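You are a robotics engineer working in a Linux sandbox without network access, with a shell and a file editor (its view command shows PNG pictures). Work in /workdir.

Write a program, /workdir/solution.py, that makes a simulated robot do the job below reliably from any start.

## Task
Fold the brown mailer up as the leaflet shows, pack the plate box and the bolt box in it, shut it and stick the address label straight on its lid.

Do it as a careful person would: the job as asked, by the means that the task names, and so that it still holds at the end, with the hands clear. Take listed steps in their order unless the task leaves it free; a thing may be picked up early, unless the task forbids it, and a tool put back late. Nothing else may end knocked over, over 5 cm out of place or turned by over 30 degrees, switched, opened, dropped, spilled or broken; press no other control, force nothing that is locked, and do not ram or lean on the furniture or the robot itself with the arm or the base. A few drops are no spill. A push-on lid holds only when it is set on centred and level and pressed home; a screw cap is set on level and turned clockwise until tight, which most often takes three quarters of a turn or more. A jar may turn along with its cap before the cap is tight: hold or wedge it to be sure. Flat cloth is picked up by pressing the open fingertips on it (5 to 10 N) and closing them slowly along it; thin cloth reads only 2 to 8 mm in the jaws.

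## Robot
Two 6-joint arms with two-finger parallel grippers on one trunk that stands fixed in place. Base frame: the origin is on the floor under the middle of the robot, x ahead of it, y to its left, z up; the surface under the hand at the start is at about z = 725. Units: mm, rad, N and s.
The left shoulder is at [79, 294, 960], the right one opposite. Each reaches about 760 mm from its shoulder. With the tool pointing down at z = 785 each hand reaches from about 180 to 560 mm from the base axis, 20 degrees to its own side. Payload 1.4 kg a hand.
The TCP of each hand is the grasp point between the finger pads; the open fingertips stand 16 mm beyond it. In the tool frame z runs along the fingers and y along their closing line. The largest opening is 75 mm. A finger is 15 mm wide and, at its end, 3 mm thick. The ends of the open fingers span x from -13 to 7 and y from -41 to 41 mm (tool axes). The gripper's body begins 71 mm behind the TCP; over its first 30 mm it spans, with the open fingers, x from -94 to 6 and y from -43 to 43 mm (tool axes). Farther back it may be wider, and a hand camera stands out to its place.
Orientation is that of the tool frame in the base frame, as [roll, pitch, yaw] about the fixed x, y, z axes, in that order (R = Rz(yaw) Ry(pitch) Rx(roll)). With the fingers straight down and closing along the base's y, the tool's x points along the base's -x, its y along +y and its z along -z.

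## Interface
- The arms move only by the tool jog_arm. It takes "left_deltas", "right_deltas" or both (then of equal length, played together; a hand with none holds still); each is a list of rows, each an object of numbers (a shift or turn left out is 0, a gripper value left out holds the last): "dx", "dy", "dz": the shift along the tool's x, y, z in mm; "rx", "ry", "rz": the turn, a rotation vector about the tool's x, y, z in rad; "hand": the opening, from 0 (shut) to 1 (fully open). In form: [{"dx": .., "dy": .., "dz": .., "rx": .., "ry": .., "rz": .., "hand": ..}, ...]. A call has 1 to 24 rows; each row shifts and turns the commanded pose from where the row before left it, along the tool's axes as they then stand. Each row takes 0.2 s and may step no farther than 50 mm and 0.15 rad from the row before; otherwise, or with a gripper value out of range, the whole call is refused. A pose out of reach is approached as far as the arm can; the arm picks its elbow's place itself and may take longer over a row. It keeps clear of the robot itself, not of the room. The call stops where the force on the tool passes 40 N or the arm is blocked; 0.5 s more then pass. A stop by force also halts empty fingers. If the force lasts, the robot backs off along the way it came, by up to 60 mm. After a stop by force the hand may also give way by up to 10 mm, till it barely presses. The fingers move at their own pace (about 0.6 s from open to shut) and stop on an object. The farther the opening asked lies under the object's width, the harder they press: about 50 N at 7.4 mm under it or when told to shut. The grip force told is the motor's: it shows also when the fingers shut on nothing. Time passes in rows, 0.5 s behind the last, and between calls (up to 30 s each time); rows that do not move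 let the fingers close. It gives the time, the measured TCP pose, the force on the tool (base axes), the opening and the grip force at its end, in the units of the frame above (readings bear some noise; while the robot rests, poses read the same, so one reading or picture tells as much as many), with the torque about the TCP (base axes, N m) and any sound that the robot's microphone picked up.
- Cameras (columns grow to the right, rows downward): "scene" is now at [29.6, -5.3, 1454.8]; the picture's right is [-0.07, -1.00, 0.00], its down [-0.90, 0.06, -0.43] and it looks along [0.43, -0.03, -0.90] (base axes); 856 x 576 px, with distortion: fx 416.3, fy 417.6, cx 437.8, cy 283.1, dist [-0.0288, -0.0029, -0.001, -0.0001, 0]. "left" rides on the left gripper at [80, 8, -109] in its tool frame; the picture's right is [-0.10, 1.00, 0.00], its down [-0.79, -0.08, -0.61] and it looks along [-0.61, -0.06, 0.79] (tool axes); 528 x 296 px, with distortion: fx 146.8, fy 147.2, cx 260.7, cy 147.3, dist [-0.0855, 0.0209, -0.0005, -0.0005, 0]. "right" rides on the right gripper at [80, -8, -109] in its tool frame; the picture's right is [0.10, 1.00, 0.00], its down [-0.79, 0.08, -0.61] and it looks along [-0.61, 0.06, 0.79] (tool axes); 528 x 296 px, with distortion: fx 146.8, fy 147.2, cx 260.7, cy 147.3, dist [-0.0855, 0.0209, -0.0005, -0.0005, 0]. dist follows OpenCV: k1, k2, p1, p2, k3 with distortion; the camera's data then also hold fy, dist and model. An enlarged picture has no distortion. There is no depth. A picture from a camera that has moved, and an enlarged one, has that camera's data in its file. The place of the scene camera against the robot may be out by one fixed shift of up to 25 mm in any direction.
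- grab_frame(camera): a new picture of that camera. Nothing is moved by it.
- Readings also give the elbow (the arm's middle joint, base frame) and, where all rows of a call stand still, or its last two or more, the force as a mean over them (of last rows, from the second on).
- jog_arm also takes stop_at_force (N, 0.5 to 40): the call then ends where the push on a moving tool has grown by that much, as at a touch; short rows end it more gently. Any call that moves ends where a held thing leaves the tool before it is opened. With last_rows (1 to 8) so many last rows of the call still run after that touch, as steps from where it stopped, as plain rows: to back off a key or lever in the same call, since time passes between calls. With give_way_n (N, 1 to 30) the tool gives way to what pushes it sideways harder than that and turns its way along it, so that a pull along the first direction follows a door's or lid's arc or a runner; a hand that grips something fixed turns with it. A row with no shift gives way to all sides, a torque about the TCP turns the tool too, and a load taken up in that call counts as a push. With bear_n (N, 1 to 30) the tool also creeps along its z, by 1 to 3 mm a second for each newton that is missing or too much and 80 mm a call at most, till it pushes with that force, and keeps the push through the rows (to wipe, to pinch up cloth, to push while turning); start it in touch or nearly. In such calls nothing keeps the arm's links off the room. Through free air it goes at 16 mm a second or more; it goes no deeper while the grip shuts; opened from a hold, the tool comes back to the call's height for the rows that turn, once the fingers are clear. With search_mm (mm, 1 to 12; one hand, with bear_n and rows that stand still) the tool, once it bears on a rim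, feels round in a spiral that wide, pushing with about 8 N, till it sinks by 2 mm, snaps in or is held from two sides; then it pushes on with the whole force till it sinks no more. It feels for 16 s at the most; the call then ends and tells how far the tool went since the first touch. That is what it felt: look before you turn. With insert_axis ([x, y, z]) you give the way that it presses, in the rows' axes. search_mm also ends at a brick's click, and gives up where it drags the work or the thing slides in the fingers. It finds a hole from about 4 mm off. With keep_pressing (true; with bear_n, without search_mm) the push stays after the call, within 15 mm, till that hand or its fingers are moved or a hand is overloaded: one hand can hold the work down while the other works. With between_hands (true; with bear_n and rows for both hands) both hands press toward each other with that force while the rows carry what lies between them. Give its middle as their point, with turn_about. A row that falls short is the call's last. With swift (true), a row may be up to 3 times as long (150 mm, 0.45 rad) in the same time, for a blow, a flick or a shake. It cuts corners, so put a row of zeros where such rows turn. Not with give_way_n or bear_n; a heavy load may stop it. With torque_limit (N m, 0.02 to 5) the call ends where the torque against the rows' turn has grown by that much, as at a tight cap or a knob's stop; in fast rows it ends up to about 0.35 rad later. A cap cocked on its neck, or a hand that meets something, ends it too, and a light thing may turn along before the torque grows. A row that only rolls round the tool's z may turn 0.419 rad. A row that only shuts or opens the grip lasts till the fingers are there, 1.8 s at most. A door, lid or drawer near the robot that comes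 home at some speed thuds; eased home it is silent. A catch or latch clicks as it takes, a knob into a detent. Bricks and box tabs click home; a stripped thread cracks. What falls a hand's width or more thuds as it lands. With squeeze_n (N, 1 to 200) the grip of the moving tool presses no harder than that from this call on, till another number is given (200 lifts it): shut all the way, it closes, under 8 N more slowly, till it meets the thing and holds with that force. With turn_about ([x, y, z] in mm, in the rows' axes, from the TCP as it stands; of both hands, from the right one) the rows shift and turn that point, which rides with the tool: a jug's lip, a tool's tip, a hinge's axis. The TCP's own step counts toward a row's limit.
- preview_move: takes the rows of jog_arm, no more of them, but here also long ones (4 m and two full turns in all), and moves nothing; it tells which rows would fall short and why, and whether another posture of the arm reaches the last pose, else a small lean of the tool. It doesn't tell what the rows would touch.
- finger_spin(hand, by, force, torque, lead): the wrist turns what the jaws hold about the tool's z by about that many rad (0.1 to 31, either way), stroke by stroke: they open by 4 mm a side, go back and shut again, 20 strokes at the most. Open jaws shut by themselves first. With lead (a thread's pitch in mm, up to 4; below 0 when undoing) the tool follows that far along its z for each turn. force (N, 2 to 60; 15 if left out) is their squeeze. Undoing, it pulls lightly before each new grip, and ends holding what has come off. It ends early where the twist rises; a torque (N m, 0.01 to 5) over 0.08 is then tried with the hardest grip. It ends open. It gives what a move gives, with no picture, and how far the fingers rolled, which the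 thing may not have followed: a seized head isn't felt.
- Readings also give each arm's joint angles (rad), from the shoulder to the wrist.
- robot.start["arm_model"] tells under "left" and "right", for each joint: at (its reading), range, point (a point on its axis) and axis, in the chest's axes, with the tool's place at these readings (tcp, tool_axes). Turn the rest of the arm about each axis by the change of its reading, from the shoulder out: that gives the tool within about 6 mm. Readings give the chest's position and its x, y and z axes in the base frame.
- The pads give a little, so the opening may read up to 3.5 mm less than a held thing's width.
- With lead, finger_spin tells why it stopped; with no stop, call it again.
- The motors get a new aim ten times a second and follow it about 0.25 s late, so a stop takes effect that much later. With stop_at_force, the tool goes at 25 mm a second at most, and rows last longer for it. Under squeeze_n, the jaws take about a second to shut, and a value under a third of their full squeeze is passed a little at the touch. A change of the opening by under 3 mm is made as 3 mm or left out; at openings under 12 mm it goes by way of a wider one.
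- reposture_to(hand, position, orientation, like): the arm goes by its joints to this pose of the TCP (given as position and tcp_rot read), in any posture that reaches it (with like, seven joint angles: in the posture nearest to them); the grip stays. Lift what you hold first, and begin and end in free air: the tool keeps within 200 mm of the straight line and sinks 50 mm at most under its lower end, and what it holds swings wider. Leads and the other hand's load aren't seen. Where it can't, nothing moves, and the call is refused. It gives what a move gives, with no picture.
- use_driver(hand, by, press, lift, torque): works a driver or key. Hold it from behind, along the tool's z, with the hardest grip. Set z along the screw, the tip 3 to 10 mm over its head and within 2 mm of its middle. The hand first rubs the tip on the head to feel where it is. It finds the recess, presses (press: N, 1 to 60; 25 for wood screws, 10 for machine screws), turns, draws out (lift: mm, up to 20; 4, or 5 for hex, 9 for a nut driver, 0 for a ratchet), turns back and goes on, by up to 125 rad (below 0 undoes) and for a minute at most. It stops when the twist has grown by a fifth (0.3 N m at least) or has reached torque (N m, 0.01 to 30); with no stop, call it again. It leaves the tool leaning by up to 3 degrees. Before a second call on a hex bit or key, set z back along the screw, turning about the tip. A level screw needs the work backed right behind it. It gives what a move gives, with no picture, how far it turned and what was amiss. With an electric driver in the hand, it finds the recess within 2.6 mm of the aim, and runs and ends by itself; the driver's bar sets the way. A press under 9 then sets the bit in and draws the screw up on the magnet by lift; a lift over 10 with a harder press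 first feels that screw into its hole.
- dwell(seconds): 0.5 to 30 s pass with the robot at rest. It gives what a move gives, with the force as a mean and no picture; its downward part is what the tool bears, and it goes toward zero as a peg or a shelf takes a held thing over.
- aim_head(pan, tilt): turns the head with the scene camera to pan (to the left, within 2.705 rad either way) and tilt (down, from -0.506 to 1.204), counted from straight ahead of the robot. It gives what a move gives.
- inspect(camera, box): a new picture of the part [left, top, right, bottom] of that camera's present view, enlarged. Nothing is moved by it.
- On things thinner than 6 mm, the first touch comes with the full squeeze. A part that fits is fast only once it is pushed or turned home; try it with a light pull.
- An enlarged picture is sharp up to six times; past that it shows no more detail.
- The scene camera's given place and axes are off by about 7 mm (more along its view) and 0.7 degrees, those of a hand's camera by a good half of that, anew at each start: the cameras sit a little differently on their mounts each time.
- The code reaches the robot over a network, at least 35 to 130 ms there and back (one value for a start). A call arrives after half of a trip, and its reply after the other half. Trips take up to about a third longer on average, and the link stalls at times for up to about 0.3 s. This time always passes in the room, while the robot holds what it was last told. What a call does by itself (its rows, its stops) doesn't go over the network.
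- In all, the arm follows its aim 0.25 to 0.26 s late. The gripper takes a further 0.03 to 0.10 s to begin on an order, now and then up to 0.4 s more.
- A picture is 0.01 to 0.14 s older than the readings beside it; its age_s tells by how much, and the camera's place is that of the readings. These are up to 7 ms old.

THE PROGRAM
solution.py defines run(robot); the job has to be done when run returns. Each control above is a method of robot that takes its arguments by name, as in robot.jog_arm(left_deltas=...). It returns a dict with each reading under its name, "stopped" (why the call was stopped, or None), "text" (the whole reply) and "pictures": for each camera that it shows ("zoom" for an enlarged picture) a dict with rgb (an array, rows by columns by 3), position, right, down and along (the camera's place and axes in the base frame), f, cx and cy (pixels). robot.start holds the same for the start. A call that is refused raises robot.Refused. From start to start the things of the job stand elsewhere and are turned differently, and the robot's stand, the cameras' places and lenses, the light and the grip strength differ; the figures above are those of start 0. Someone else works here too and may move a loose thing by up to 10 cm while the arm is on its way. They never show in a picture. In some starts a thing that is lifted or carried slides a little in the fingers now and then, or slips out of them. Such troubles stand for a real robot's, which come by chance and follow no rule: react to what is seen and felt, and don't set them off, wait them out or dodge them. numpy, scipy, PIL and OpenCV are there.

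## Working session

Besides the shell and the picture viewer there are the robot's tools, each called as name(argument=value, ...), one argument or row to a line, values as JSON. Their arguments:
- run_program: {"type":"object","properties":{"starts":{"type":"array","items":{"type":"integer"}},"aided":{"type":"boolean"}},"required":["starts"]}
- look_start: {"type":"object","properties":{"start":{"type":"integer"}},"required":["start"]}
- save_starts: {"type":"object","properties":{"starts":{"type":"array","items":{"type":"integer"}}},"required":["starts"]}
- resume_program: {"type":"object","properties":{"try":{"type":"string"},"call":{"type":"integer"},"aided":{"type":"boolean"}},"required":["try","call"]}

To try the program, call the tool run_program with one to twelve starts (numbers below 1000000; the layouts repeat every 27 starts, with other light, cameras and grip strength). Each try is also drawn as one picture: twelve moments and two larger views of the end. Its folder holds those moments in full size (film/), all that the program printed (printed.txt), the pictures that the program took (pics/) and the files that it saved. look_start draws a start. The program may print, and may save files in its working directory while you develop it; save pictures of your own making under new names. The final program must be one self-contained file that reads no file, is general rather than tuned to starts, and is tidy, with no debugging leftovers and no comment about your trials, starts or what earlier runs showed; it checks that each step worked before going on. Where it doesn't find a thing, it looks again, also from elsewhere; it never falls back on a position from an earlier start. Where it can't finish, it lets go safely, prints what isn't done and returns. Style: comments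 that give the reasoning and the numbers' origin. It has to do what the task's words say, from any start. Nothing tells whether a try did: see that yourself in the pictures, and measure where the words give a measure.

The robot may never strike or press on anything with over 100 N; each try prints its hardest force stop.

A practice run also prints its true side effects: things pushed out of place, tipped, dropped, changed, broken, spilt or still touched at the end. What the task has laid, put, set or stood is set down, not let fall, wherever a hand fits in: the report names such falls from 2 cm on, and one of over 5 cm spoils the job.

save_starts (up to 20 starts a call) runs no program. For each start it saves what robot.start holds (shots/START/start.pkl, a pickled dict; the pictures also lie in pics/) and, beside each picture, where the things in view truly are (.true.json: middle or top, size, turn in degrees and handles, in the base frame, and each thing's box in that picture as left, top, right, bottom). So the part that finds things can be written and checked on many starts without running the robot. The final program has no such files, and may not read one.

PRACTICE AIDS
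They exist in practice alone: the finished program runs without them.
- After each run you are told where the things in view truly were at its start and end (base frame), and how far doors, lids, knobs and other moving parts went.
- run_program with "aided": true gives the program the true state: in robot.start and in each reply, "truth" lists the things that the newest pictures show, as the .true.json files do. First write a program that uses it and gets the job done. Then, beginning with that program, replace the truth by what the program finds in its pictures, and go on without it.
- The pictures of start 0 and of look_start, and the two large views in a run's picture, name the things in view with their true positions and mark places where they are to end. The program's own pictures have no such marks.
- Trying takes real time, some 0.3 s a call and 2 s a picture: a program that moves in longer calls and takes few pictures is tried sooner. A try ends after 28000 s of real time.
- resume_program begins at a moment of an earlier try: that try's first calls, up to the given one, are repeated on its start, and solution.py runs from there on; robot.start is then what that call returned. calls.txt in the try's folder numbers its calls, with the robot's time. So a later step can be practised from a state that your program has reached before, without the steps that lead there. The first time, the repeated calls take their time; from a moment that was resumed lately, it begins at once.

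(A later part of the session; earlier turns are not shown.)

```bash
cd /workdir && cat src/n_fold.py src/p_shut.py
```

```text
    def pry(self, hand, hinge, length, side, rolls, lean=35):
        """Raises a flat flap: one fingertip stands just inside its crease, the other squeezes its cut
        edge, and the hand rolls about the first. The first hold on the edge is only as deep as the card is
        thick; once the flap stays up a little, the finger takes it again from lower down."""
        rig, R, wide = self.rig, hinge.astride(90 - 2.3, side, lean), min(length + 14, OPEN)
        inner = lambda opening: fingertip(R, -hinge.flat, opening)
        stand = Aim(hinge.at(0, -9, -CARD / 2), R, wide, at=inner(wide))
        self.travel(hand, stand.moved(25 * UP).placed(self.mailer))
        self.play(hand, [stand.moved(6 * UP)], step=8)
        miss = (stand.point - self.mailer.local(rig.tip(hand, stand.at))) * (1 - UP)
        both = Aim(stand.tcp + R @ inner(0) + miss, R, wide, at=inner(0))
        self.play(hand, [both.moved(3 * UP), both, both.moved(0, force=-10 * UP)], step=8)
        push, axis = -23 * UP, self.mailer.R @ np.cross(hinge.flat, hinge.raised)
        for _ in range(2):
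            rig.go({hand: rig.here(hand, inner(0.6 * wide)).moved(0, force=push)}, step=8)
        rig.go({hand: [rig.aims[hand].moved(0, 0, push)] * 3}, squeeze_n=14)
        pivot = rig.here(hand, inner(rig.opening(hand)))

        def rolled(angle, opening, width, share=1.0):
            # The squeeze draws the inner fingertip towards the crease, where it would catch: pull against that.
            force = share * push - 4 * min(angle / 25, 1) * self.mailer.R @ hinge.flat
            return Aim(pivot.point, turn(axis * np.radians(angle)) @ pivot.R, opening, force, inner(width))
        for k, roll in enumerate(rolls):
            if k:
                rig.go({hand: [rolled(1, 0, length + 8)] * 3}, squeeze_n=14)
            width = rig.opening(hand)
            rig.go({hand: [rolled(a, 0, width) for a in np.linspace(k, roll, 8)]}, swing=0.06)
            self.trace("rolled", hand)
            rig.go({hand: [rolled(roll, wide, wide)] * 3}, squeeze_n=200)
            rig.go({hand: [rolled(a, wide, wide, 1 if k + 1 < len(rolls) else 0.4) for a in np.linspace(roll, 1, 4)]}, swing=0.1)
        last = rig.aims[hand]
        rig.go({hand: [last.moved(0), last.moved(45 * UP)]}, step=12)
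        self.trace("off", hand)

    def track(self, hand, aims, stride=2, **options):
        """Plays pushes a few at a time, each time making up for how far the soft arm has fallen short.
        That is done along the push only: friction ties the finger to the card in the other ways."""
        bias = 0.0
        for k in range(0, len(aims), stride):
            part = aims[k:k + stride]
            self.play(hand, [a.moved(bias * unit(a.force), force=a.force) for a in part], **options)
            miss = part[-1].point - self.mailer.local(self.rig.tip(hand, part[-1].at))
            bias = np.clip(bias + 0.7 * miss @ unit(part[-1].force) * (not self.dry), -20, 20)
            self.trace(f"miss {miss} bias {bias:.0f}", hand)

    def start_side(self, hand):
        self.pry(hand, crease(f"{hand} inner", {}), 61, vec(0, 1, 0), (26, 44), 28)
        self.angles.update({f"{hand} top": 10, f"{hand} inner": 10})

    def fold_front(self, hand, over=166):
        s = SIDE[hand]
        side, start, hinge = vec(-s, 0, 0), crease("front", {}, x=s * 45), crease("front", {}, x=s * 70)

        def finger(point, attack, force=None):
            R = hinge.astride(attack, side, 38)
            return Aim(point, R, 40, force, fingertip(R, hinge.flat, 40))
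        prying = [Aim(start.at(0, -8), R, OPEN, at=fingertip(R, -start.flat)) for R in (start.astride(88 + a, side, 35) for a in (0, 15, 30, 46))]
        entry = [finger(hinge.at(0, r, -z), 60) for r, z in ((76, 50), (76, 36), (72, 8), (52, 8))]
        arc = [finger(hinge.at(a, np.interp(a, (20, 60), (52, 45)), np.interp(a, (20, 60), (12, 2.5))), np.interp(a, (50, 130), (60, 90)),
                      np.interp(a, (25, 50, 135, 160), (2, 6, 6, 18)) * hinge.normal(a)) for a in np.linspace(32, over, 18)]
        self.hold(OTHER[hand], self.holder(OTHER[hand], (-100, 100, 0, 58), lambda x, y: abs(x + s * 30) + 2 * y, prying + entry + arc[::2], [{"front": a} for a in (90, 120, over)]))
        self.pry(hand, start, 62, side, (26, 44))
        self.play(hand, entry, step=10)
        self.track(hand, arc[:14], step=10)
        self.play(hand, arc[14:], step=8)
        self.rig.wait(8)
        self.trace("over", hand)
        self.play(hand, [a.moved(0) for a in arc[:5:-1]] + [arc[6].moved(vec(0, -10, 50))], step=15)
        self.angles.update({"front": 95, "left front ear": -40, "right front ear": -40})
        self.let_go(OTHER[hand])

    def fold_back(self, hand, over=142):
        s = SIDE[hand]
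        self.pry(hand, crease(f"{hand} wing", {}, y=198), 54.5, vec(0, 1, 0), (26, 44))
        self.angles[f"{hand} wing"] = 20

        def grip(angle, force=0.0, opening=0, radius=22, under=None):
            lean, bend = np.interp(angle, (0, 20, 85, 125), (14, 10, -22, -27)), np.interp(angle, (70, 142), (24, -10))
            wall, wing = crease("back", {}), crease(f"{hand} wing", {"back": angle}, y=192)
            R = wing.astride(bend, wall.along(angle), lean)
            point = wing.at(bend, radius, 2) if under is None else wing.at(0, radius, -under)
            return Aim(point, R, opening, force * wall.normal(angle), fingertip(R, -wing.normal(bend), opening))
        entry = [grip(0, 0, 50, 76, 30), grip(0, 0, 50, 68, 4), grip(0, 0, 50, 24, 4)]
        arc = lambda a, b, c: [grip(t, np.interp(t, (a, b), (0.3, 2.6))) for t in np.linspace(a, c, int((c - a) / 8) + 1)]
        first, second = arc(3, 20, 84), arc(46, 84, over)
        self.travel(hand, entry[0].placed(self.mailer))
        self.hold(OTHER[hand], self.holder(OTHER[hand], BASE, lambda x, y: abs(x) - 2 * y, first[::2], [{**self.angles, "back": a} for a in (70, 86)]))
        self.play(hand, entry, step=10)
        self.trace("entered", hand)
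        self.play(hand, [grip(0, 0, w, 24, 5) for w in (40, 30, 20, 10, 7)], step=10)
        self.play(hand, [grip(0, 0, 0, 24, 6)] * 3, squeeze_n=12)
        self.trace("pinched", hand)
        self.track(hand, first, step=12)
        self.play(hand, [grip(a) for a in (74, 64, 54, 44)], step=20)
        self.let_go(OTHER[hand], 70)
        self.angles["back"] = 44
        flap = (110, 168, -58, 58) if s < 0 else (-168, -110, -58, 58)
        self.hold(OTHER[hand], self.holder(OTHER[hand], flap, lambda x, y: abs(x), second[::2], [{**self.angles, "back": a} for a in (90, 110, 125, over)]))
        self.trace("swapped", hand)
        self.track(hand, second, step=12)
        self.rig.wait(8)
        self.play(hand, [grip(a) for a in np.linspace(over, 82, 7)], step=20)
        self.play(hand, [grip(82).moved(0, 30)] * 2, squeeze_n=200)
        self.trace("open", hand)
        last = grip(82)
        self.play(hand, [last.moved(-60 * last.R[:, 2], 30)], step=15)
        self.angles["back"] = 81
        self.let_go(OTHER[hand])

    def pusher(self, hand, stations):
        """Aims for a shut fingertip at each station (point, push, the card's shape there; mailer frame).
        Of all chains of attitudes, it takes the one that keeps best clear of card, things and joint limits."""
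        rig, R = self.rig, self.mailer.R @ ATTITUDES
        other, links, total = rig.balls(OTHER[hand]), [], None
        for k, (point, push, shape) in enumerate(stations):
            tree = cKDTree(np.vstack([self.mailer(card_points(shape)), *self.things.values()]))
            # Neither edge of the triangular finger may pass through the card.
            edges = np.vstack([R @ edge for edge in (vec(0, 0, -1), unit(vec(-1, 0, -1)))])
            crossed = Card(self.mailer, shape).cast(self.mailer(point), edges).min(1).reshape(2, -1).min(0) < 100
            cost = np.where(crossed, np.inf, 0.0)
            # The first station must also be open to a hand that comes in along its fingers.
            for back in (0,) if k else (0, 25, 55):
                tcp = self.mailer(point) - np.einsum("nij,nj->ni", R, leading(ATTITUDES, push)) - back * R[..., 2]
                margin = rig.margin(hand, tcp, R)
                cost += np.where(margin > 0.08, (40 * np.maximum(0.35 - margin, 0)) ** 2, np.inf)
                good = np.isfinite(cost)
                centres, radii = balls = arm_balls(rig.arms[hand], tcp[good], R[good], 0)
                free = np.minimum(tree.query(centres, distance_upper_bound=70)[0], centres[..., 2] - self.table) - radii
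                # The farther a part is from the fingertip, the less sure its place.
                need = np.minimum(0.35 * (np.linalg.norm(centres - self.mailer(point), axis=-1) - 10), 25)
                cost[good] += (np.maximum(need - free, 0) ** 2 * 8 / (np.maximum(need, 0) + 3)).max(1) + np.maximum(45 - gap(balls, other), 0) ** 2
            if k:
                ways = total + SWING_COST
                links.append(ways.argmin(1))
                cost += ways.min(1)
            total = cost
        chain = [total.argmin()]
        for link in links[::-1]:
            chain.insert(0, link[chain[0]])
        self.note(f"pusher cost {total.min():.0f}", *[f"{np.degrees(np.arctan2(*R[1::-1, 2])):.0f}/{np.degrees(np.arccos(-R[2, 2])):.0f}/{np.degrees(np.arctan2(*R[1::-1, 0])):.0f}" for R in ATTITUDES[chain]])
        return [Aim(point, R, 0, push, leading(R, push)) for (point, push, _), R in zip(stations, ATTITUDES[chain])]

    def push_flap(self, hand, name, over, rest, spot, force, seconds=5):
        """Pushes the standing flap `name` to the angle `over` by a finger on `spot` (panel, x, y), keeps it
        there till the crease has set, and backs out. It should spring back to `rest`."""
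        start = self.angles.get(name, 0)
        way = np.sign(over - start)

        def station(angle, behind, force):
            shape = {**self.angles, name: angle}
            point, normal = outside(shape, *spot, behind if way > 0 else -behind - CARD)
            return point, way * force * normal, shape
        angles = np.linspace(start + 5 * way, over, int(abs(over - start) / 14) + 2)
        first, *arc = self.pusher(hand, [station(start, 18, 1e-3)] + [station(a, 0, force) for a in angles])
        clear = first.moved(-55 * first.R[:, 2])
        self.travel(hand, clear.placed(self.mailer))
        self.play(hand, [first], step=15)
        self.track(hand, arc, 3, step=12)
        self.rig.wait(seconds)
        self.play(hand, [a.moved(0) for a in arc[::-1]] + [first, clear], step=25)
        self.angles[name] = rest
        self.trace("done", hand)

    def hold_flap(self, hand):
        flap = (110, 168, -58, 58) if SIDE[hand] > 0 else (-168, -110, -58, 58)
        self.hold(hand, self.holder(hand, flap, lambda x, y: abs(x)), 20)

    def fold_ear(self, hand, wall):
        name = f"{hand} {wall} ear"
        self.push_flap(hand, name, 158, 90, (name, SIDE[hand] * 149, 86 if wall == "back" else -86), 1.0)

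    def right_wall(self, hand, wall):
        spot = (f"{hand} wing", SIDE[hand] * 128, 195) if wall == "back" else ("front", SIDE[hand] * 70, -108)
        self.push_flap(hand, wall, 96, 79, spot, 1.0 if wall == "back" else 3.0, 1)

    def roll_side(self, hand):
        rig, side, root = self.rig, vec(0, 1, 0), crease(f"{hand} outer", {}, y=29)

        def shape(up, over):
            top = np.interp(over, (0, 40, 125, 180), (0, 10, 10, 60))
            return {**self.angles, f"{hand} outer": up, f"{hand} top": top, f"{hand} inner": over - top}

        def finger(point, attack, opening, force=None, lean=30):
            R = root.astride(attack, side, lean)
            return Aim(point, R, opening, force, fingertip(R, root.normal(attack), opening))

        def on_wall(up, over, radius, behind=1.0):
            return outside(shape(up, over), f"{hand} inner", SIDE[hand] * (177.4 + radius), 29, behind)

        def pushing(up, over, attack, force, opening, radius=50, behind=1.0, lean=30):
            point, normal = on_wall(up, over, radius, behind)
            return finger(point, attack, opening, force * normal, lean)

        def closing(over):
            """The outer fingertip on the outer wall, with the inner one where it bends the inner wall to `over`."""
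            attack, point = np.interp(over, (90, 135, 160), (66, 84, 90)), on_wall(88, over, np.interp(over, (85, 140), (51, 43)))[0]
            opening = ((root.at(88, 42, CARD / 2) - point) @ root.flat) / sin(attack) - 1
            inner = finger(point, attack, opening, lean=48)
            at = fingertip(inner.R, root.flat, opening)
            return Aim(inner.tcp + inner.R @ at, inner.R, opening, np.interp(over, (110, 170), (-4, 0)) * UP, at)
        entry = [finger(root.at(0, r, -z), 48, 0) for r, z in ((150, 40), (141, 6), (120, 6))]
        lift = [pushing(up, np.interp(up, (0, 25), (24, 40)), 50, 1.8, np.interp(up, (35, 75), (0, OPEN)), 51, np.interp(up, (0, 35), (12, 1)))
                for up in np.linspace(4, 84, 12)]
        bend = [pushing(87, over, attack, 3, OPEN, lean=lean) for over, attack, lean in ((46, 52, 33), (58, 57, 38), (70, 62, 43), (82, 66, 48))]
        close = [closing(over) for over in (88, 100, 110, 120, 130, 142, 155, 168)]
        shut = Aim(root.at(90, 17, -3.2), close[-1].R, 0, at=close[-1].at * (1, 0, 1))
        rolled = [Aim(shut.tcp + shut.R @ PALM, root.astride(90 + roll, side, 48), 20, -24 * UP, PALM) for roll in (0, 22)]
        self.travel(hand, entry[0].placed(self.mailer))
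        if not self.holding:
            self.hold(OTHER[hand], self.holder(OTHER[hand], BASE, lambda x, y: abs(x + 50 * SIDE[hand]) + abs(y), (lift + bend + close)[::2] + rolled, [shape(90, 90)]), 22)
        self.look(place=(6, 2))
        self.play(hand, entry, step=10)
        self.track(hand, lift, 4, step=12)
        self.track(hand, bend, step=10)
        for shift in (0, 3, -3, 6, -6):
            bias = np.zeros(3)
            for aim in close[:5]:
                for _ in range(3):
                    self.play(hand, [aim.moved(bias + shift * root.flat, force=aim.force)], step=6)
                    at = fingertip(aim.R, root.flat, rig.opening(hand))
                    miss = aim.point + shift * root.flat - self.mailer.local(rig.tip(hand, at))
                    bias = np.clip(bias + 0.8 * miss * (1, 0, 0.6) * (not self.dry), (-15, 0, -5), (15, 0, 8))
                    self.trace(f"miss {miss} bias {bias}", hand)
                    if abs(miss[0]) < 1.6 and miss[2] > -4:
                        break
                if miss[2] < -8:
                    break
            else:
                break
        self.play(hand, [a.moved(bias * (1, 0, 0) + shift * root.flat, force=a.force) for a in close[5:]], step=6)
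        self.trace("closing", hand)
        self.play(hand, [shut.moved(0, 13, -8 * UP)] * 2)
        self.trace(f"shut palm {self.mailer.local(self.rig.tip(hand, PALM))}", hand)

    def latch_side(self, hand):
        rig, root = self.rig, crease(f"{hand} outer", {}, y=29)
        R, axis, clicks = self.mailer.R @ root.astride(90, vec(0, 1, 0), 48), self.mailer.R @ np.cross(root.flat, UP), rig.clicks
        point = rig.tip(hand, PALM)

        def press(roll, force, squeeze, opening=0):
            rig.go({hand: [Aim(point, turn(axis * np.radians(roll)) @ R, opening, -force * UP, PALM)] * 3}, step=8, swing=0.04, squeeze_n=squeeze)
            self.trace(f"roll {roll} f {force} q {squeeze} palm {self.mailer.local(rig.tip(hand, PALM))} is {np.degrees(self.mailer.R.T @ rotvec(rig.pose(hand)[1] @ R.T))}", hand)
        press(7, 3, 9)
        for force in (14, 20, 24):
            point = rig.tip(hand, PALM)
            press(7, force, 9)
        for roll, squeeze in ((7, 16), (11, 16), (15, 16), (19, 16), (23, 16), (7, 6), (7, 25), (15, 25), (23, 25)):
            if rig.clicks > clicks:
                break
            press(roll, 24, squeeze)
        press(3, 24, 200, 22)
        self.angles.update({f"{hand} outer": 90, f"{hand} top": 82, f"{hand} inner": 97})
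        self.release(OTHER[hand])
        press(3, 16, 200, 4)
        press(8, 16, 200, 4)
        self.holding = hand

    def drag(self, goal):
        """Moves the box to the frame `goal` by the side wall that a hand holds."""
        rig, hand, start = self.rig, self.holding, self.mailer
        held = rig.aims[hand]
        here = rig.here(hand, held.at)
        grip = Aim(start.local(here.point), start.R.T @ here.R, held.opening, -3 * UP, held.at)
        rig.go({hand: [grip.placed(frame) for frame in start.towards(goal)]}, step=15, swing=0.06)
        rig.go({hand: rig.aims[hand].moved(0, force=held.force)}, step=8)
        self.mailer = goal

    def release(self, hand):
        aim = self.rig.aims[hand]
        if np.array_equal(aim.at, PALM):
            R = self.mailer.R @ crease(f"{hand} outer", {}).astride(90, vec(0, 1, 0), 48)
            self.rig.go({hand: [Aim(aim.point, R, 30, force * UP, PALM) for force in [aim.force[2]] * 3 + [0]]}, step=8)
        elif aim.opening == 0:
            self.rig.go({hand: [aim.moved(0)] + [aim.moved(0, 24)] * 2}, step=8)
        self.let_go(hand, 80)
        self.travel(hand, self.home(hand))

    # ------------------------------------------------------------ shutting

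    def hold_front(self, hand):
        """Pinches the front wall and presses it down. The hand leans far outwards, clear of lid and wings."""
        hinge = crease("front", {}, x=45 * SIDE[hand])
        grip = Aim(hinge.at(90, 36), hinge.astride(90, vec(-SIDE[hand], 0, 0), 42), 24)
        self.travel(hand, grip.moved(55 * UP).placed(self.mailer))
        self.play(hand, [grip], step=12)
        self.play(hand, [grip.moved(0, 0)] * 4, squeeze_n=30)
        self.rig.go({hand: self.rig.here(hand).moved(0, 0, -14 * UP)}, step=8, squeeze_n=200)
        self.holding = hand

    def fold_wing(self, hand):
        name = f"{hand} wing"
        self.push_flap(hand, name, 150, 88, (name, SIDE[hand] * 140, 195), 2.5)

    def bend_tuck(self, hand, over=122, back=-45):
        """The tuck's crease is as stiff as the lid's, so a push would fold the lid instead.
        The hand pinches the tuck and turns it, while it leans on the lid the other way."""
        side, start = vec(-SIDE[hand], 0, 0), self.angles.get("lid", 0.0)

        def grip(lid, tuck, force=0.0, opening=0, radius=24):
            shape = {**self.angles, "lid": lid, "tuck": tuck}
            hinge = crease("tuck", shape, x=45 * SIDE[hand])
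            aim = Aim(hinge.at(tuck, radius), hinge.astride(tuck, side, 45), opening)
            # Equal and opposite moments at both creases are one force through the lid's middle.
            middle = hinge.at(0, -59)
            return Aim(middle, aim.R, opening, -force * hinge.raised, (middle - aim.tcp) @ aim.R)
        first = self.angles.get("tuck", 0.0)
        arc = [grip(np.interp(a, (first, over), (start, back)), a, np.interp(a, (first, first + 40), (0, 5))) for a in np.linspace(first, over, 14)]
        forward = [grip(lid, over + back - lid, force) for lid, force in zip(np.linspace(back, 6, 6), (4, 2, 0, -1, -2, -2))]
        self.travel(hand, grip(start, first, 0, 50, 78).placed(self.mailer))
        self.play(hand, [grip(start, first, 0, 50)], step=15)
        self.play(hand, [arc[0]] * 3, squeeze_n=200)
        self.play(hand, arc, step=30, swing=0.09)
        self.rig.wait(7)
        self.trace("over", hand)
        self.play(hand, forward, step=20)
        self.rig.wait(3)
        self.trace("forward", hand)
        self.play(hand, [grip(-2, 70)] + [grip(-2, 70, 0, 50)] * 3 + [grip(-2, 70, 0, 50, 78)], step=15)
        self.angles.update({"lid": -2, "tuck": 68})
        self.trace("bent", hand)

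    def shut_lid(self, hand):
        """One fingertip bends the tuck under, the other lies behind the lid; so held, the lid is carried
        down till the tuck is behind the front wall. Then the hand rolls onto the second finger and presses."""
        side, start, first = vec(-SIDE[hand], 0, 0), self.angles["lid"], self.angles["tuck"]
        fold = lambda lid: crease("tuck", {**self.angles, "lid": lid}, x=20 * SIDE[hand])

        def bending(tuck, gap, force, behind=CARD / 2):
            hinge = fold(start)
            point, R = hinge.at(tuck, 36, behind), hinge.astride(0, side, 45)
            opening = (point - hinge.point) @ hinge.raised + CARD / 2 + gap
            return Aim(point, R, opening, force * unit(hinge.at(0, -118) - point), fingertip(R, hinge.raised, opening))

        def carrying(lid, roll=0.0, opening=25, behind=CARD / 2):
            hinge = fold(lid)
            R = hinge.astride(-roll, side, 45)
            # A force straight down shuts the lid without shoving the box along the table.
            force = 2.8 * hinge.raised - min(2.8 * cos(lid) / sin(max(lid, 1)), 9) * hinge.flat
            return Aim(hinge.at(0, -26, behind), R, opening, force, fingertip(R, -hinge.normal(-roll), opening))
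        arc = [bending(a, np.interp(a, (110, 135), (22, 0)), np.interp(a, (first, first + 25), (1, 7))) for a in np.linspace(first, 135, 9)]
        self.travel(hand, bending(first, 22, 0, 30).placed(self.mailer))
        self.play(hand, arc, step=10)
        self.trace("bent", hand)
        if self.holding:
            self.release(self.holding)
        self.play(hand, [carrying(start)] * 2)
        self.trace("held", hand)
        self.track(hand, [carrying(lid) for lid in np.linspace(start + 5, 72, 12)], step=12)
        self.play(hand, [carrying(72, roll, np.interp(roll, (0, 45), (25, 50))) for roll in (12, 25, 40, 55, 72)], swing=0.08)
        self.trace("rolled", hand)
        self.track(hand, [carrying(lid, lid, 50) for lid in (76, 81, 86, 90)], step=8)
        last = carrying(90, 90, 50)
        for force in (8, 14):
            self.play(hand, [last.moved(0, force=-force * UP)] * 2)
            self.trace(f"pressed {self.mailer.local(self.rig.tip(hand, last.at))}", hand)
        self.rig.wait(5)
        self.angles.update({"lid": 90, "tuck": 90})
        self.let_go(hand, 50)
        self.trace("shut", hand)

    def trace(self, tag, hand):
        pass
```

```bash
cd /workdir && cat src/o_pack.py devlayer.py dry.py exp.py build.sh L; cat runs/086_start10/solution.py | tail -40
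```

```text
    # ------------------------------------------------------------ packing

    def remember(self, name, block):
        self.blocks[name], self.things[name] = block, block.points()
        if name == "label":
            self.things["feeder"] = Block(block(0, FEEDER_BEHIND, -FEEDER[2] / 2), block.R, FEEDER).points()

    def survey(self, names):
        """Finds the named things with the scene camera, moving the arms out of its way as need be."""
        missing = list(names)
        for aside in (None, 400, 150, 540):
            for hand in {"right" if name == "label" else "left" for name in missing if aside}:
                self.travel(hand, self.home(hand, aside))
            view = self.view("scene")
            for name in list(missing):
                floor = self.table + FEEDER[2] * (name == "label")
                block = locate_thing(view, name, floor)
                if block is not None:
                    block, share, _ = fit_block(self.view("scene", block.points()), name, block, (5, 5, 0, 0, 0, 3), (6, 4, 3, 2, 2))
                    self.note(f"survey {name} {block.centre} {block.yaw:.1f} share {share:.2f}")
                    self.remember(name, block)
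                    missing.remove(name)
            if not missing:
                break
        return missing

    def lowering(self, name, size):
        """The box's way into the mailer, as (middle, attitude) in the mailer's frame. The fingers are too
        thick to stand between a box and a wall, so the first box goes to the back wall tilted."""
        x, tilt, ys = {"plate box": (-22, 22, (0, 8, 16, 31, 31)), "bolt box": (15, 0, (-14, -22, -23, -18, -18))}[name]
        floor = CARD + size[1] / 2 * sin(tilt) + size[2] / 2 * cos(tilt)
        return [(vec(x, y, floor + up), turn(vec(np.radians(tilt), 0, 0))) for y, up in zip(ys, (80, 40, 20, 3, -1.5))]

    def choose_grip(self, hand, name):
        """The grip (an aim in the box's own axes) and the box's turn in the mailer that leave most room."""
        block, best = self.blocks[name], (-np.inf,)
        tree, way = self.obstacles(), self.lowering(name, block.size)
        for lean, end, along in itertools.product(range(-40, 41, 10), (0, 180), (-20, -10, 0, 10, 20)):
            R = yawed(end) @ axes(vec(sin(lean), 0, -cos(lean)), vec(1, 0, 0))
            grip = Aim((along, 0, 5 - block.size[2] / 2), R, block.size[1] + 22, at=fingertip(R, UP) * (1, 0, 1))
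            picks = [Aim(block(grip.point) + up * UP, block.R @ R, grip.opening, at=grip.at) for up in (0, 60)]
            room = min(self.clearance(hand, picks, tree, table=False).min(), 100 * self.reach(hand, picks))
            for flip in (0, 180):
                puts = [Aim(p + Q @ yawed(flip) @ grip.point, Q @ yawed(flip) @ R, block.size[1] + 4, at=grip.at) for p, Q in way]
                rooms = room, self.room(hand, puts, ("lid", "tuck", "left wing", "right wing")), 4 * self.room(hand, puts, PANELS) + 20
                score = sum(min(r, 25) + 4 * min(r - 10, 0) for r in rooms) - 0.2 * abs(along) - 0.15 * abs(lean)
                if score > best[0]:
                    best = score, grip, yawed(flip), rooms, (lean, end, along, flip)
        self.note("grip", best[4], np.array(best[3]))
        return best[1:3]

    def pack(self, hand, name):
        rig = self.rig
        for _ in range(4):
            del self.things[name]
            block, (grip, flip) = self.blocks[name], self.choose_grip(hand, name)
            self.things[name] = block.points()
            on = lambda block, up: Aim(block(grip.point) + up * UP, block.R @ grip.R, grip.opening, at=grip.at)
            self.travel(hand, on(block, 50))
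            mend = rig.settle(hand, on(block, 50))
            view = self.view(hand)
            seen, share, whole = fit_block(view, name, block, (8, 8, 0, 0, 0, 4))
            self.note(f"hover {(seen.centre - block.centre) * 10} {seen.yaw - block.yaw:.1f} share {share:.2f} {whole:.2f}")
            self.seen_block(view, seen)
            if share > 0.7:
                break
        del self.things[name]
        rig.go({hand: [mend(on(seen, 20)), mend(on(seen, 0))]}, step=10)
        rig.go({hand: [rig.aims[hand].moved(0, 0)] * 6}, squeeze_n=20)
        self.trace("gripped", hand)
        p, R = rig.pose(hand)
        held = Block((seen.centre - p) @ R * (1, 0, 1), grip.R.T, seen.size)
        rig.go({hand: rig.aims[hand].moved(45 * UP)}, step=10)
        self.trace("lifted", hand)

        def carrying(p, Q):
            return Aim(self.mailer(p), self.mailer.R @ Q @ flip @ held.R.T, 0, at=held.centre)
        way = self.lowering(name, held.size)
        rig.arms[hand].load = np.array([(*p, 5) for p in held.points(20)])
        self.travel(hand, carrying(*way[0]).moved(15 * UP))
        rig.arms[hand].load = np.zeros((0, 4))
        p, R = rig.pose(hand)
        view = self.view(hand)
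        seen, share, whole = fit_block(view, name, Block(p + R @ held.centre, R @ held.R, held.size), (8, 1, 3, 1, 5, 1))
        self.note(f"held {held.centre * 10} {(seen.centre - p) @ R * 10} {np.degrees(rotvec(held.R.T @ R.T @ seen.R))} share {share:.2f} {whole:.2f}")
        self.seen_block(view, seen)
        mend = rig.settle(hand, carrying(*way[1]))
        rig.go({hand: [mend(carrying(*pose)) for pose in way[2:]]}, step=5)
        self.trace(f"down {self.mailer.local(rig.tip(hand, held.centre))}", hand)
        rig.go({hand: [rig.aims[hand].moved(0, held.size[1] + 6)] * 3}, squeeze_n=200)
        self.trace("open", hand)
        last = rig.aims[hand]
        rig.go({hand: [last.moved(25 * last.R @ held.R[:, 2]), mend(carrying(*way[0])).moved(0, last.opening)]}, step=10)
        self.remember(name, Block(self.mailer(*way[-1][0][:2], CARD + held.size[2] / 2), self.mailer.R, held.size))
        self.trace("out", hand)

    def seen_block(self, view, block):
        pass

# ================= development layer =================
import os, sys, json, pickle
sys.path.insert(0, '/workdir')
import dev
from dev import log
np.set_printoptions(precision=0, suppress=True, linewidth=200)
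Job.dry = 'DRY' in os.environ
TRUTH = {}
SHORT = {'front wall': 'front', 'back wall': 'back', 'outer wall': 'outer', 'wall top': 'top', 'inner wall': 'inner', 'lid wing': 'wing', 'tuck flap': 'tuck'}
def pname(n):
    n = n.replace('brown mailer ', '')
    for a, b in SHORT.items(): n = n.replace(a, b)
    return n
def sname(n): return pname(n).replace('left ', 'L').replace('right ', 'R').replace('front ear', 'fe').replace('back ear', 'be')
class Counted:
    def __init__(s, robot): s._r = robot; s.n = 0; s.start = robot.start; s.Refused = robot.Refused; s.take(robot.start)
    def take(s, r):
        for t in r.get('truth') or []: TRUTH[t['name']] = t
        if r.get('truth'): LAST[0] = r['truth']
    def __getattr__(s, k):
        f = getattr(s._r, k)
        def g(*a, **kw):
            r = f(*a, **kw); s.n += 1; s.take(r); return r
        return g
VERB = [0]
_jog = Rig.jog
def jog(s, **kw):
    _jog(s, **kw); r = s.reading
    extra = [l for l in r['text'].split('\n') if l and not l.startswith(('left_', 'right_', 'chest', 'time', 'head', 'left joints', 'right joints'))]
    if extra: log(f"{r['time_s']:.0f}s", *[e[:200] for e in extra])
Rig.jog = jog
_go = Rig.go
def go(s, paths, **kw):
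    ln = sys._getframe(1); ln = ln.f_back if ln.f_code.co_name in ('play', 'touch', 'press') else ln
    where = f"{ln.f_code.co_name}:{ln.f_lineno}"
    if Job.dry:
        for h, path in paths.items():
            path = path if isinstance(path, list) else [path]
            m = s.margin(h, *stack(path)).min()
            cm = [s.arms[h].command(a) for a in path]
            mc = s.margin(h, np.array([c[0] for c in cm]), np.array([c[1] for c in cm])).min()
            g = min(gap(arm_balls(s.arms[h], *c, a.opening or 0), arm_balls(s.arms[OTHER[h]], *s.commanded[OTHER[h]], s.opening(OTHER[h]))) for a, c in zip(path, cm)) if h == list(paths)[0] else 99
            if min(m, mc) < 0.08 or g < 15: log('WARN', where, h, f'margin {m:.2f} cmd {mc:.2f} gap {g:.0f}')
    if Job.dry and JOB.mailer is not None and ln.f_code.co_name != 'travel':
        for h, path in paths.items():
            if h == JOB.holding: continue
            path = path if isinstance(path, list) else [path]
            for a in path:
                c, r = s.balls(h, a, a.opening if a.opening is not None else s.opening(h)); far = np.linalg.norm(c - a.point, axis=1) > 50
                for n, cloud in JOB.things.items():
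                    d = (cKDTree(cloud).query(c)[0] - r).min()
                    if d < 10: log('NEAR', where, h, n, f'{d:.0f}', JOB.mailer.local(a.point))
                for n in PANELS:
                    d = (cKDTree(JOB.mailer(card_points(JOB.angles, [n]))).query(c[far])[0] - r[far]).min()
                    if d < 6: log('NEAR', where, h, n, f'{d:.0f}', JOB.mailer.local(a.point))
    _go(s, paths, **kw)
    if VERB[0]:
        log(f"{s.reading['time_s']:.0f}s {where}", *[f"{h[0]} e{JOB.mailer.R.T @ (s.tip(h, s.aims[h].at) - s.aims[h].point)} F{JOB.mailer.R.T @ s.force(h)} w{s.opening(h):.0f}" + (f" lag{s.commanded[h][0] - s.read(h)[0]}{np.degrees(rotvec(s.commanded[h][1] @ s.read(h)[1].T))} q{np.degrees(s.reading[h + '_joint angles'])}" if VERB[0] > 1 else '') for h in paths if h != JOB.holding])
Rig.go = go
def note(s, *t): log('  ', *t)
Job.note = note
STRIP = []; DEC = [0]; ONLY = ['']
def addstrip(rgb, tag):
    im = cv2.resize(np.ascontiguousarray(rgb[:, :, ::-1]), (480, 323), interpolation=cv2.INTER_AREA)
    im = (255 * (im / 255.) ** 0.7).astype('uint8'); cv2.putText(im, f'{len(STRIP)} {tag}', (5, 22), 0, 0.7, (0, 255, 255), 2); STRIP.append(im)
    k = (len(STRIP) - 1) // 12 * 12; L = STRIP[k:]; L = L + [im * 0] * (-len(L) % 4)
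    cv2.imwrite(f'strip{k // 12}.jpg', np.vstack([np.hstack(L[i:i + 4]) for i in range(0, len(L), 4)]))
def snap(s, tag='', at=(0, 0, 50), half=120, cam='scene', box=None):
    if s.dry: return
    if cam == 'scene':
        if not hasattr(s, '_scene'): s._scene = s.robot.grab_frame(camera='scene')['pictures']['scene']
        u, v = dev.project(s._scene, s.mailer(*at))[0]; hv = half * 576 / 856
        u = np.clip(u, half, 856 - half); v = np.clip(v, hv, 575 - hv); box = [u - half, v - hv, u + half, v + hv]
    r = s.robot.inspect(camera=cam, box=[int(b) for b in box]) if box is not None else s.robot.grab_frame(camera=cam)
    addstrip(r['pictures']['zoom' if box is not None else cam]['rgb'], tag); tr = r.get('truth') or []
    log(f"SNAP {len(STRIP) - 1} {s.rig.reading['time_s']:.0f}s {tag}:", *sorted(f"{sname(t['name'])}={t['now']:.{DEC[0]}f}" for t in tr if 'now' in t and abs(t['now']) > 1.5 and re.search(ONLY[0], t['name'])),
        *[f"| {t['centre']} yaw {t['yaw']:.0f} tilt {t['tilt']}" for t in tr if t['name'] == 'brown mailer'],
        *[f"| {t['name'][:5]} {Frame(TRUTH['brown mailer']['centre'], TRUTH['brown mailer']['yaw']).local(t['centre'])} {wrap(2 * (t['yaw'] - TRUTH['brown mailer']['yaw'])) / 2:.1f} t{t.get('tilt')}" for t in tr if t['name'] in WATCH])
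WATCH = []
Job.snap = snap
def block(centre, yaw, size):
    g = np.meshgrid(*[np.linspace(-a / 2, a / 2, int(a / 12) + 2) for a in size])
    return Frame(centre, yaw)(np.stack(g, -1).reshape(-1, 3))
def true_look(s, fresh=True):
    if s.dry and s.mailer is not None: return
    if fresh and not s.dry: s.robot.grab_frame(camera='scene')
    t = TRUTH['brown mailer']; s.mailer = Frame([*t['centre'][:2], 725.], t['yaw'])
    for k in ('plate box', 'bolt box'):
        if k in TRUTH: t = TRUTH[k]; s.things[k] = block(t['centre'], t['yaw'], t['size'])
    if 'address label' in TRUTH and 'feeder' not in s.things:
        t = TRUTH['address label']; f = Frame([*t['centre'][:2], 762], t['yaw'])
        s.things['feeder'] = np.vstack([block(f(0, 46, 0), f.yaw, (120, 118, 75)), block(f(0, 0, 38), f.yaw, (90, 75, 1))])
    for n, t in TRUTH.items():
        if 'now' in t: s.angles[pname(n)] = t['now']
def shift(job, hand, spot, goal, n=8):
    a = job.mailer
    job.slide(hand, spot, [Frame(a.origin + (goal.origin - a.origin) * t, a.yaw + wrap(goal.yaw - a.yaw) * t) for t in np.linspace(0, 1, n)[1:]])
def begin(robot, state=None):
    global JOB
    robot = Counted(robot); robot.start = dict(robot.start)
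    if 'arm_model' not in robot.start: robot.start['arm_model'] = pickle.load(open('/workdir/shots/0/start.pkl', 'rb'))['arm_model']
    if 'scene' not in robot.start.get('pictures', {}) or 'left' not in robot.start['pictures']: robot.start['pictures'] = pickle.load(open('/workdir/shots/0/start.pkl', 'rb'))['pictures']
    JOB = job = Job(robot); job.base_calls = 0; job.gauge = None
    if state:
        d = pickle.load(open(state, 'rb'))
        job.rig.commanded = d['cmd']; job.rig.aims = {h: Aim(*a) for h, a in d['aims'].items()}; job.mailer = Frame(*d['mailer']); job.angles = d['angles']; job.things = d['things']; job.blocks = {k: Block(*v) for k, v in d.get('blocks', {}).items()}; job.base_calls = d['n']; job.holding = d.get('holding')
        for h, e in d.get('errors', {}).items(): job.rig.arms[h].errors = e
        job.scene_error = d.get('scene_error', job.scene_error); job.scene = d.get('scene', job.scene); job.rig.mounts = d.get('mounts', job.rig.mounts); job.gauge = d.get('gauge')
        for k, v in d['truth'].items(): TRUTH.setdefault(k, v)
        if Job.dry: robot._r.set(d['cmd'], d['open'])
    return job
def mark(job, name):
    n = job.base_calls + job.robot.n
    pickle.dump(dict(cmd=job.rig.commanded, aims={h: (a.point, a.R, a.opening, a.force, a.at) for h, a in job.rig.aims.items()}, mailer=(job.mailer.origin, job.mailer.yaw),
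                     angles=job.angles, things=job.things, blocks={k: (b.centre, b.R, b.size) for k, b in job.blocks.items()}, n=n, holding=job.holding, errors={h: job.rig.arms[h].errors for h in HANDS}, scene_error=job.scene_error, scene=job.scene, mounts=job.rig.mounts, gauge=job.gauge, truth=TRUTH, open={h: job.rig.opening(h) for h in HANDS}), open(f'{name}.pkl', 'wb'))
    log(f'MARK {name} call {job.robot.n} (+{job.base_calls})')
def overlay(job, view, card, tag=''):
    im = np.ascontiguousarray(view.rgb.astype('uint8')); k = 960 / im.shape[1]; im = cv2.resize(im, None, fx=k, fy=k, interpolation=cv2.INTER_CUBIC)
    keep, points, pixels, normals, on = card.rim(view)
    for p, o in zip(pixels, on): cv2.circle(im, tuple(np.round(((p + .5) * k - .5) * 8).astype(int)), 12, (0, 0, 255) if o else (255, 0, 0), -1, cv2.LINE_AA, 3)
    addstrip(im, tag)
def shown(job, views, card):
    if SHOW[0]:
        for v in views: overlay(job, v, card, 'look')
    log('      true', *sorted(f"{sname(t['name'])}={t['now']:.0f}" for t in LAST[0] if 'now' in t and abs(t['now']) > 1.5), *[f"| err {job.mailer.origin[:2] - t['centre'][:2]} {wrap(job.mailer.yaw - t['yaw']):.1f} at {t['centre']}" for t in LAST[0] if t['name'] == 'brown mailer'])
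SHOW = [1]; LAST = [[]]
Job.shown = shown
_look = Job.look
Job.look = lambda s, *a, **k: 1.0 if s.dry else _look(s, *a, **k)
def true_things(job):
    m, a = job.mailer, dict(job.angles); job.mailer = None; true_look(job, False)
    if m is not None: job.mailer, job.angles = m, a
def tr(job, tag, hand='left', cam=True):
    r = job.rig.reading
    tag = f"{tag} w{r[hand + '_gripper_width']:.0f} F{job.mailer.R.T @ job.rig.force(hand)}"
    if cam: job.snap(tag, cam=hand, box=[170, 90, 360, 218])
    else: job.snap(tag)

TRACE = [1]
Job.trace = lambda job, tag, hand: tr(job, tag, hand, TRACE[0] == 2) if TRACE[0] else None
if Job.dry:
    _pose = Rig.pose
    Rig.pose = lambda s, h: (s.aims[h].tcp, s.aims[h].R) if hasattr(s, 'aims') else _pose(s, h)
def home(job):
    for h in HANDS: job.travel(h, job.home(h))
def guarded(f):
    def run(robot):
        if Job.dry: return f(robot)
        try: f(robot)
        except Exception as e:
            import traceback
            log('CRASH', repr(e)[:200], *[f'{t.name}:{t.lineno}' for t in traceback.extract_tb(e.__traceback__)][1:])
            try: JOB.snap('crash')
            except Exception: pass
    return run

def seen_block(job, view, block):
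    if not SHOW[0] or job.dry: return
    im = np.ascontiguousarray(view.rgb.astype('uint8')); k = 960 / im.shape[1]; im = cv2.resize(im, None, fx=k, fy=k, interpolation=cv2.INTER_CUBIC)
    for p in block.rim(view)[1]: cv2.circle(im, tuple(np.round(((p + .5) * k - .5) * 8).astype(int)), 12, (255, 0, 0), -1, cv2.LINE_AA, 3)
    addstrip(im, 'block')
Job.seen_block = seen_block
if Job.dry:
    fit_block = lambda view, name, block, *a: (block, 1.0, 1.0)
    def dry_survey(job, names):
        for n in names:
            t = TRUTH['address label' if n == 'label' else n]; job.remember(n, Block(t['centre'], yawed(t['yaw']), SIZES[n]))
        return []
    Job.survey = dry_survey
import sys,glob,runpy,os,time
sys.path.insert(0,'/workdir')
from dev import *
class Fake:
    class Refused(Exception): pass
    def __init__(s,n):
        s.start=pickle.load(open(f'/workdir/shots/{n}/start.pkl','rb'))
        T={t['name']:t for f in glob.glob(f'/workdir/shots/{n}/pics/*.true.json') for t in json.load(open(f))['things']}
        s.start['truth']=list(T.values()); s.r=dict(s.start); s.r.pop('truth')
        s.c={h:pose(s.r,h) for h in('left','right')}; s.n=0; s.r['text']=''; s.rows=0
    def set(s,c,w):
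        s.c=dict(c)
        for h in w: s.r[h+'_gripper_width']=w[h]
    def jog_arm(s,**kw):
        s.n+=1
        for h in s.c:
            for i,w in enumerate(kw.get(h+'_deltas',[])):
                p,R=s.c[h]; d=A([w.get(a,0) for a in('dx','dy','dz')]); v=A([w.get(a,0) for a in('rx','ry','rz')])
                assert np.linalg.norm(d)<=50 and np.linalg.norm(v)<=.15
                s.c[h]=p+R@d,R@rot(v); s.r['time_s']+=.2
                if 'hand' in w: s.r[h+'_gripper_width']=75*w['hand']
            p=s.c[h][0].copy(); s.r[h+'_position']=list(p); s.r[h+'_tcp_rot']=list(Ro.from_matrix(s.c[h][1]).as_euler('xyz'))
        s.r['time_s']+=.6
        return dict(s.r)
    def grab_frame(s,camera): return dict(pictures=s.start['pictures'])
    def inspect(s,camera,box): return dict(s.r,pictures={'zoom':s.start['pictures'][camera]})
    def dwell(s,seconds): s.r['time_s']+=seconds; return dict(s.r)
    def aim_head(s,**k): return dict(s.r)
os.makedirs('/workdir/tmp/dry',exist_ok=True); os.chdir('/workdir/tmp/dry'); os.system('rm -f *'); os.environ['DRY']='1'
f=Fake(int(sys.argv[1])); t=time.time()
try: runpy.run_path('/workdir/solution.py')['run'](f); print('dry ok',f.n,'calls',round(f.r['time_s']),'s; cpu',round(time.time()-t,1))
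finally:
    import re
    pat=sys.argv[2] if len(sys.argv)>2 else 'WARN|holder|attempt [0-9][0-9]'; near={}
    for l in open('log.txt'):
        if not re.search(pat,l): continue
        m=re.match(r'NEAR (\w+):(\d+) (\w+) (.*?) (-?\d+) \[',l)
        if m: k=(m[1],m[3],m[4]); near[k]=min(near.get(k,(99,0)),(int(m[5]),int(m[2])))
        else: print(l.rstrip()[:170])
    for k,v in near.items(): print('NEAR',*k,*v)
@guarded
def run(robot):
    job = begin(robot, '/workdir/runs/086_start10/packed.pkl'); rig = job.rig; TRACE[0] = 0
    del job.things['plate box'], job.things['bolt box']; A0 = dict(job.angles); M = {}
    def go(paths, **kw):
        f = sys._getframe(1); names = []
        while f: names.append(f.f_code.co_name); f = f.f_back
        k = names[names.index('run') - 1]
        for h, path in paths.items():
            path = path if isinstance(path, list) else [path]
            cm = [rig.arms[h].command(a) for a in path]
            if h != job.holding: M[k + h[0]] = min(M.get(k + h[0], 9), rig.margin(h, *stack(path)).min(), rig.margin(h, *map(np.array, zip(*cm))).min())
            rig.aims[h] = path[-1]
    rig.go = go; job.travel = lambda h, a: go({h: a}); job.note = lambda *t: M.__setitem__('cost', max(M.get('cost', 0), float(t[0].split()[2]))) if 'pusher' in t[0] else None
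    for cx, cy, yaw in [(370, 0, -90), (400, 0, -90), (370, 0, -100), (370, 0, -80), (370, 50, -90), (370, -50, -90)]:
        job.mailer = Frame((cx, cy, 725), yaw); job.angles = dict(A0); M.clear(); job.holding = None
        job.hold_front('right'); job.bend_tuck('left'); job.fold_wing('left'); job.release('right'); job.angles['right wing'] = 88; job.shut_lid('left')
        log('RES', cx, cy, yaw, *[f'{k}={v:.2f}' for k, v in M.items() if 'release' not in k])
#!/bin/bash
# ./build.sh exp.py : core + dev layer + experiment -> solution.py
cd /workdir; cat src/[a-y]_*.py > core.py
if [ -n "$1" ]; then cat core.py devlayer.py $1 > solution.py; else cat core.py src/z_*.py > solution.py; fi
#!/bin/bash
W=${W:-170} /workdir/last.sh 400 | grep -v '^ *travel' | sed 's/, 72[0-9].0. yaw//; s/ tilt 0//; s/\. / /g; s/  */ /g; s/; the commanded pose is now the measured one//' | tail -${1:-60}
def home(job):
    for h in HANDS: job.travel(h, job.home(h))
def guarded(f):
    def run(robot):
        if Job.dry: return f(robot)
        try: f(robot)
        except Exception as e:
            import traceback
            log('CRASH', repr(e)[:200], *[f'{t.name}:{t.lineno}' for t in traceback.extract_tb(e.__traceback__)][1:])
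            try: JOB.snap('crash')
            except Exception: pass
    return run

def seen_block(job, view, block):
    if not SHOW[0] or job.dry: return
    im = np.ascontiguousarray(view.rgb.astype('uint8')); k = 960 / im.shape[1]; im = cv2.resize(im, None, fx=k, fy=k, interpolation=cv2.INTER_CUBIC)
    for p in block.rim(view)[1]: cv2.circle(im, tuple(np.round(((p + .5) * k - .5) * 8).astype(int)), 12, (255, 0, 0), -1, cv2.LINE_AA, 3)
    addstrip(im, 'block')
Job.seen_block = seen_block
if Job.dry:
    fit_block = lambda view, name, block, *a: (block, 1.0, 1.0)
    def dry_survey(job, names):
        for n in names:
            t = TRUTH['address label' if n == 'label' else n]; job.remember(n, Block(t['centre'], yawed(t['yaw']), SIZES[n]))
        return []
    Job.survey = dry_survey
@guarded
def run(robot):
    job = begin(robot, '/workdir/runs/085_start10/latched.pkl'); rig = job.rig; TRACE[0] = 1; DEC[0] = 0; ONLY[0] = 'lid$|back wall|front wall'; WATCH[:] = ['plate box', 'bolt box']
    job.drag(Frame((380, 10, 725), -70))
    job.release('right')
    home(job)
    job.look(place=(10, 5))
    job.survey(['plate box', 'bolt box', 'label'])
    mark(job, 'surveyed')
    job.pack('left', 'plate box')
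    mark(job, 'plate')
    job.pack('left', 'bolt box')
    home(job); job.snap('packed')
    mark(job, 'packed')
```

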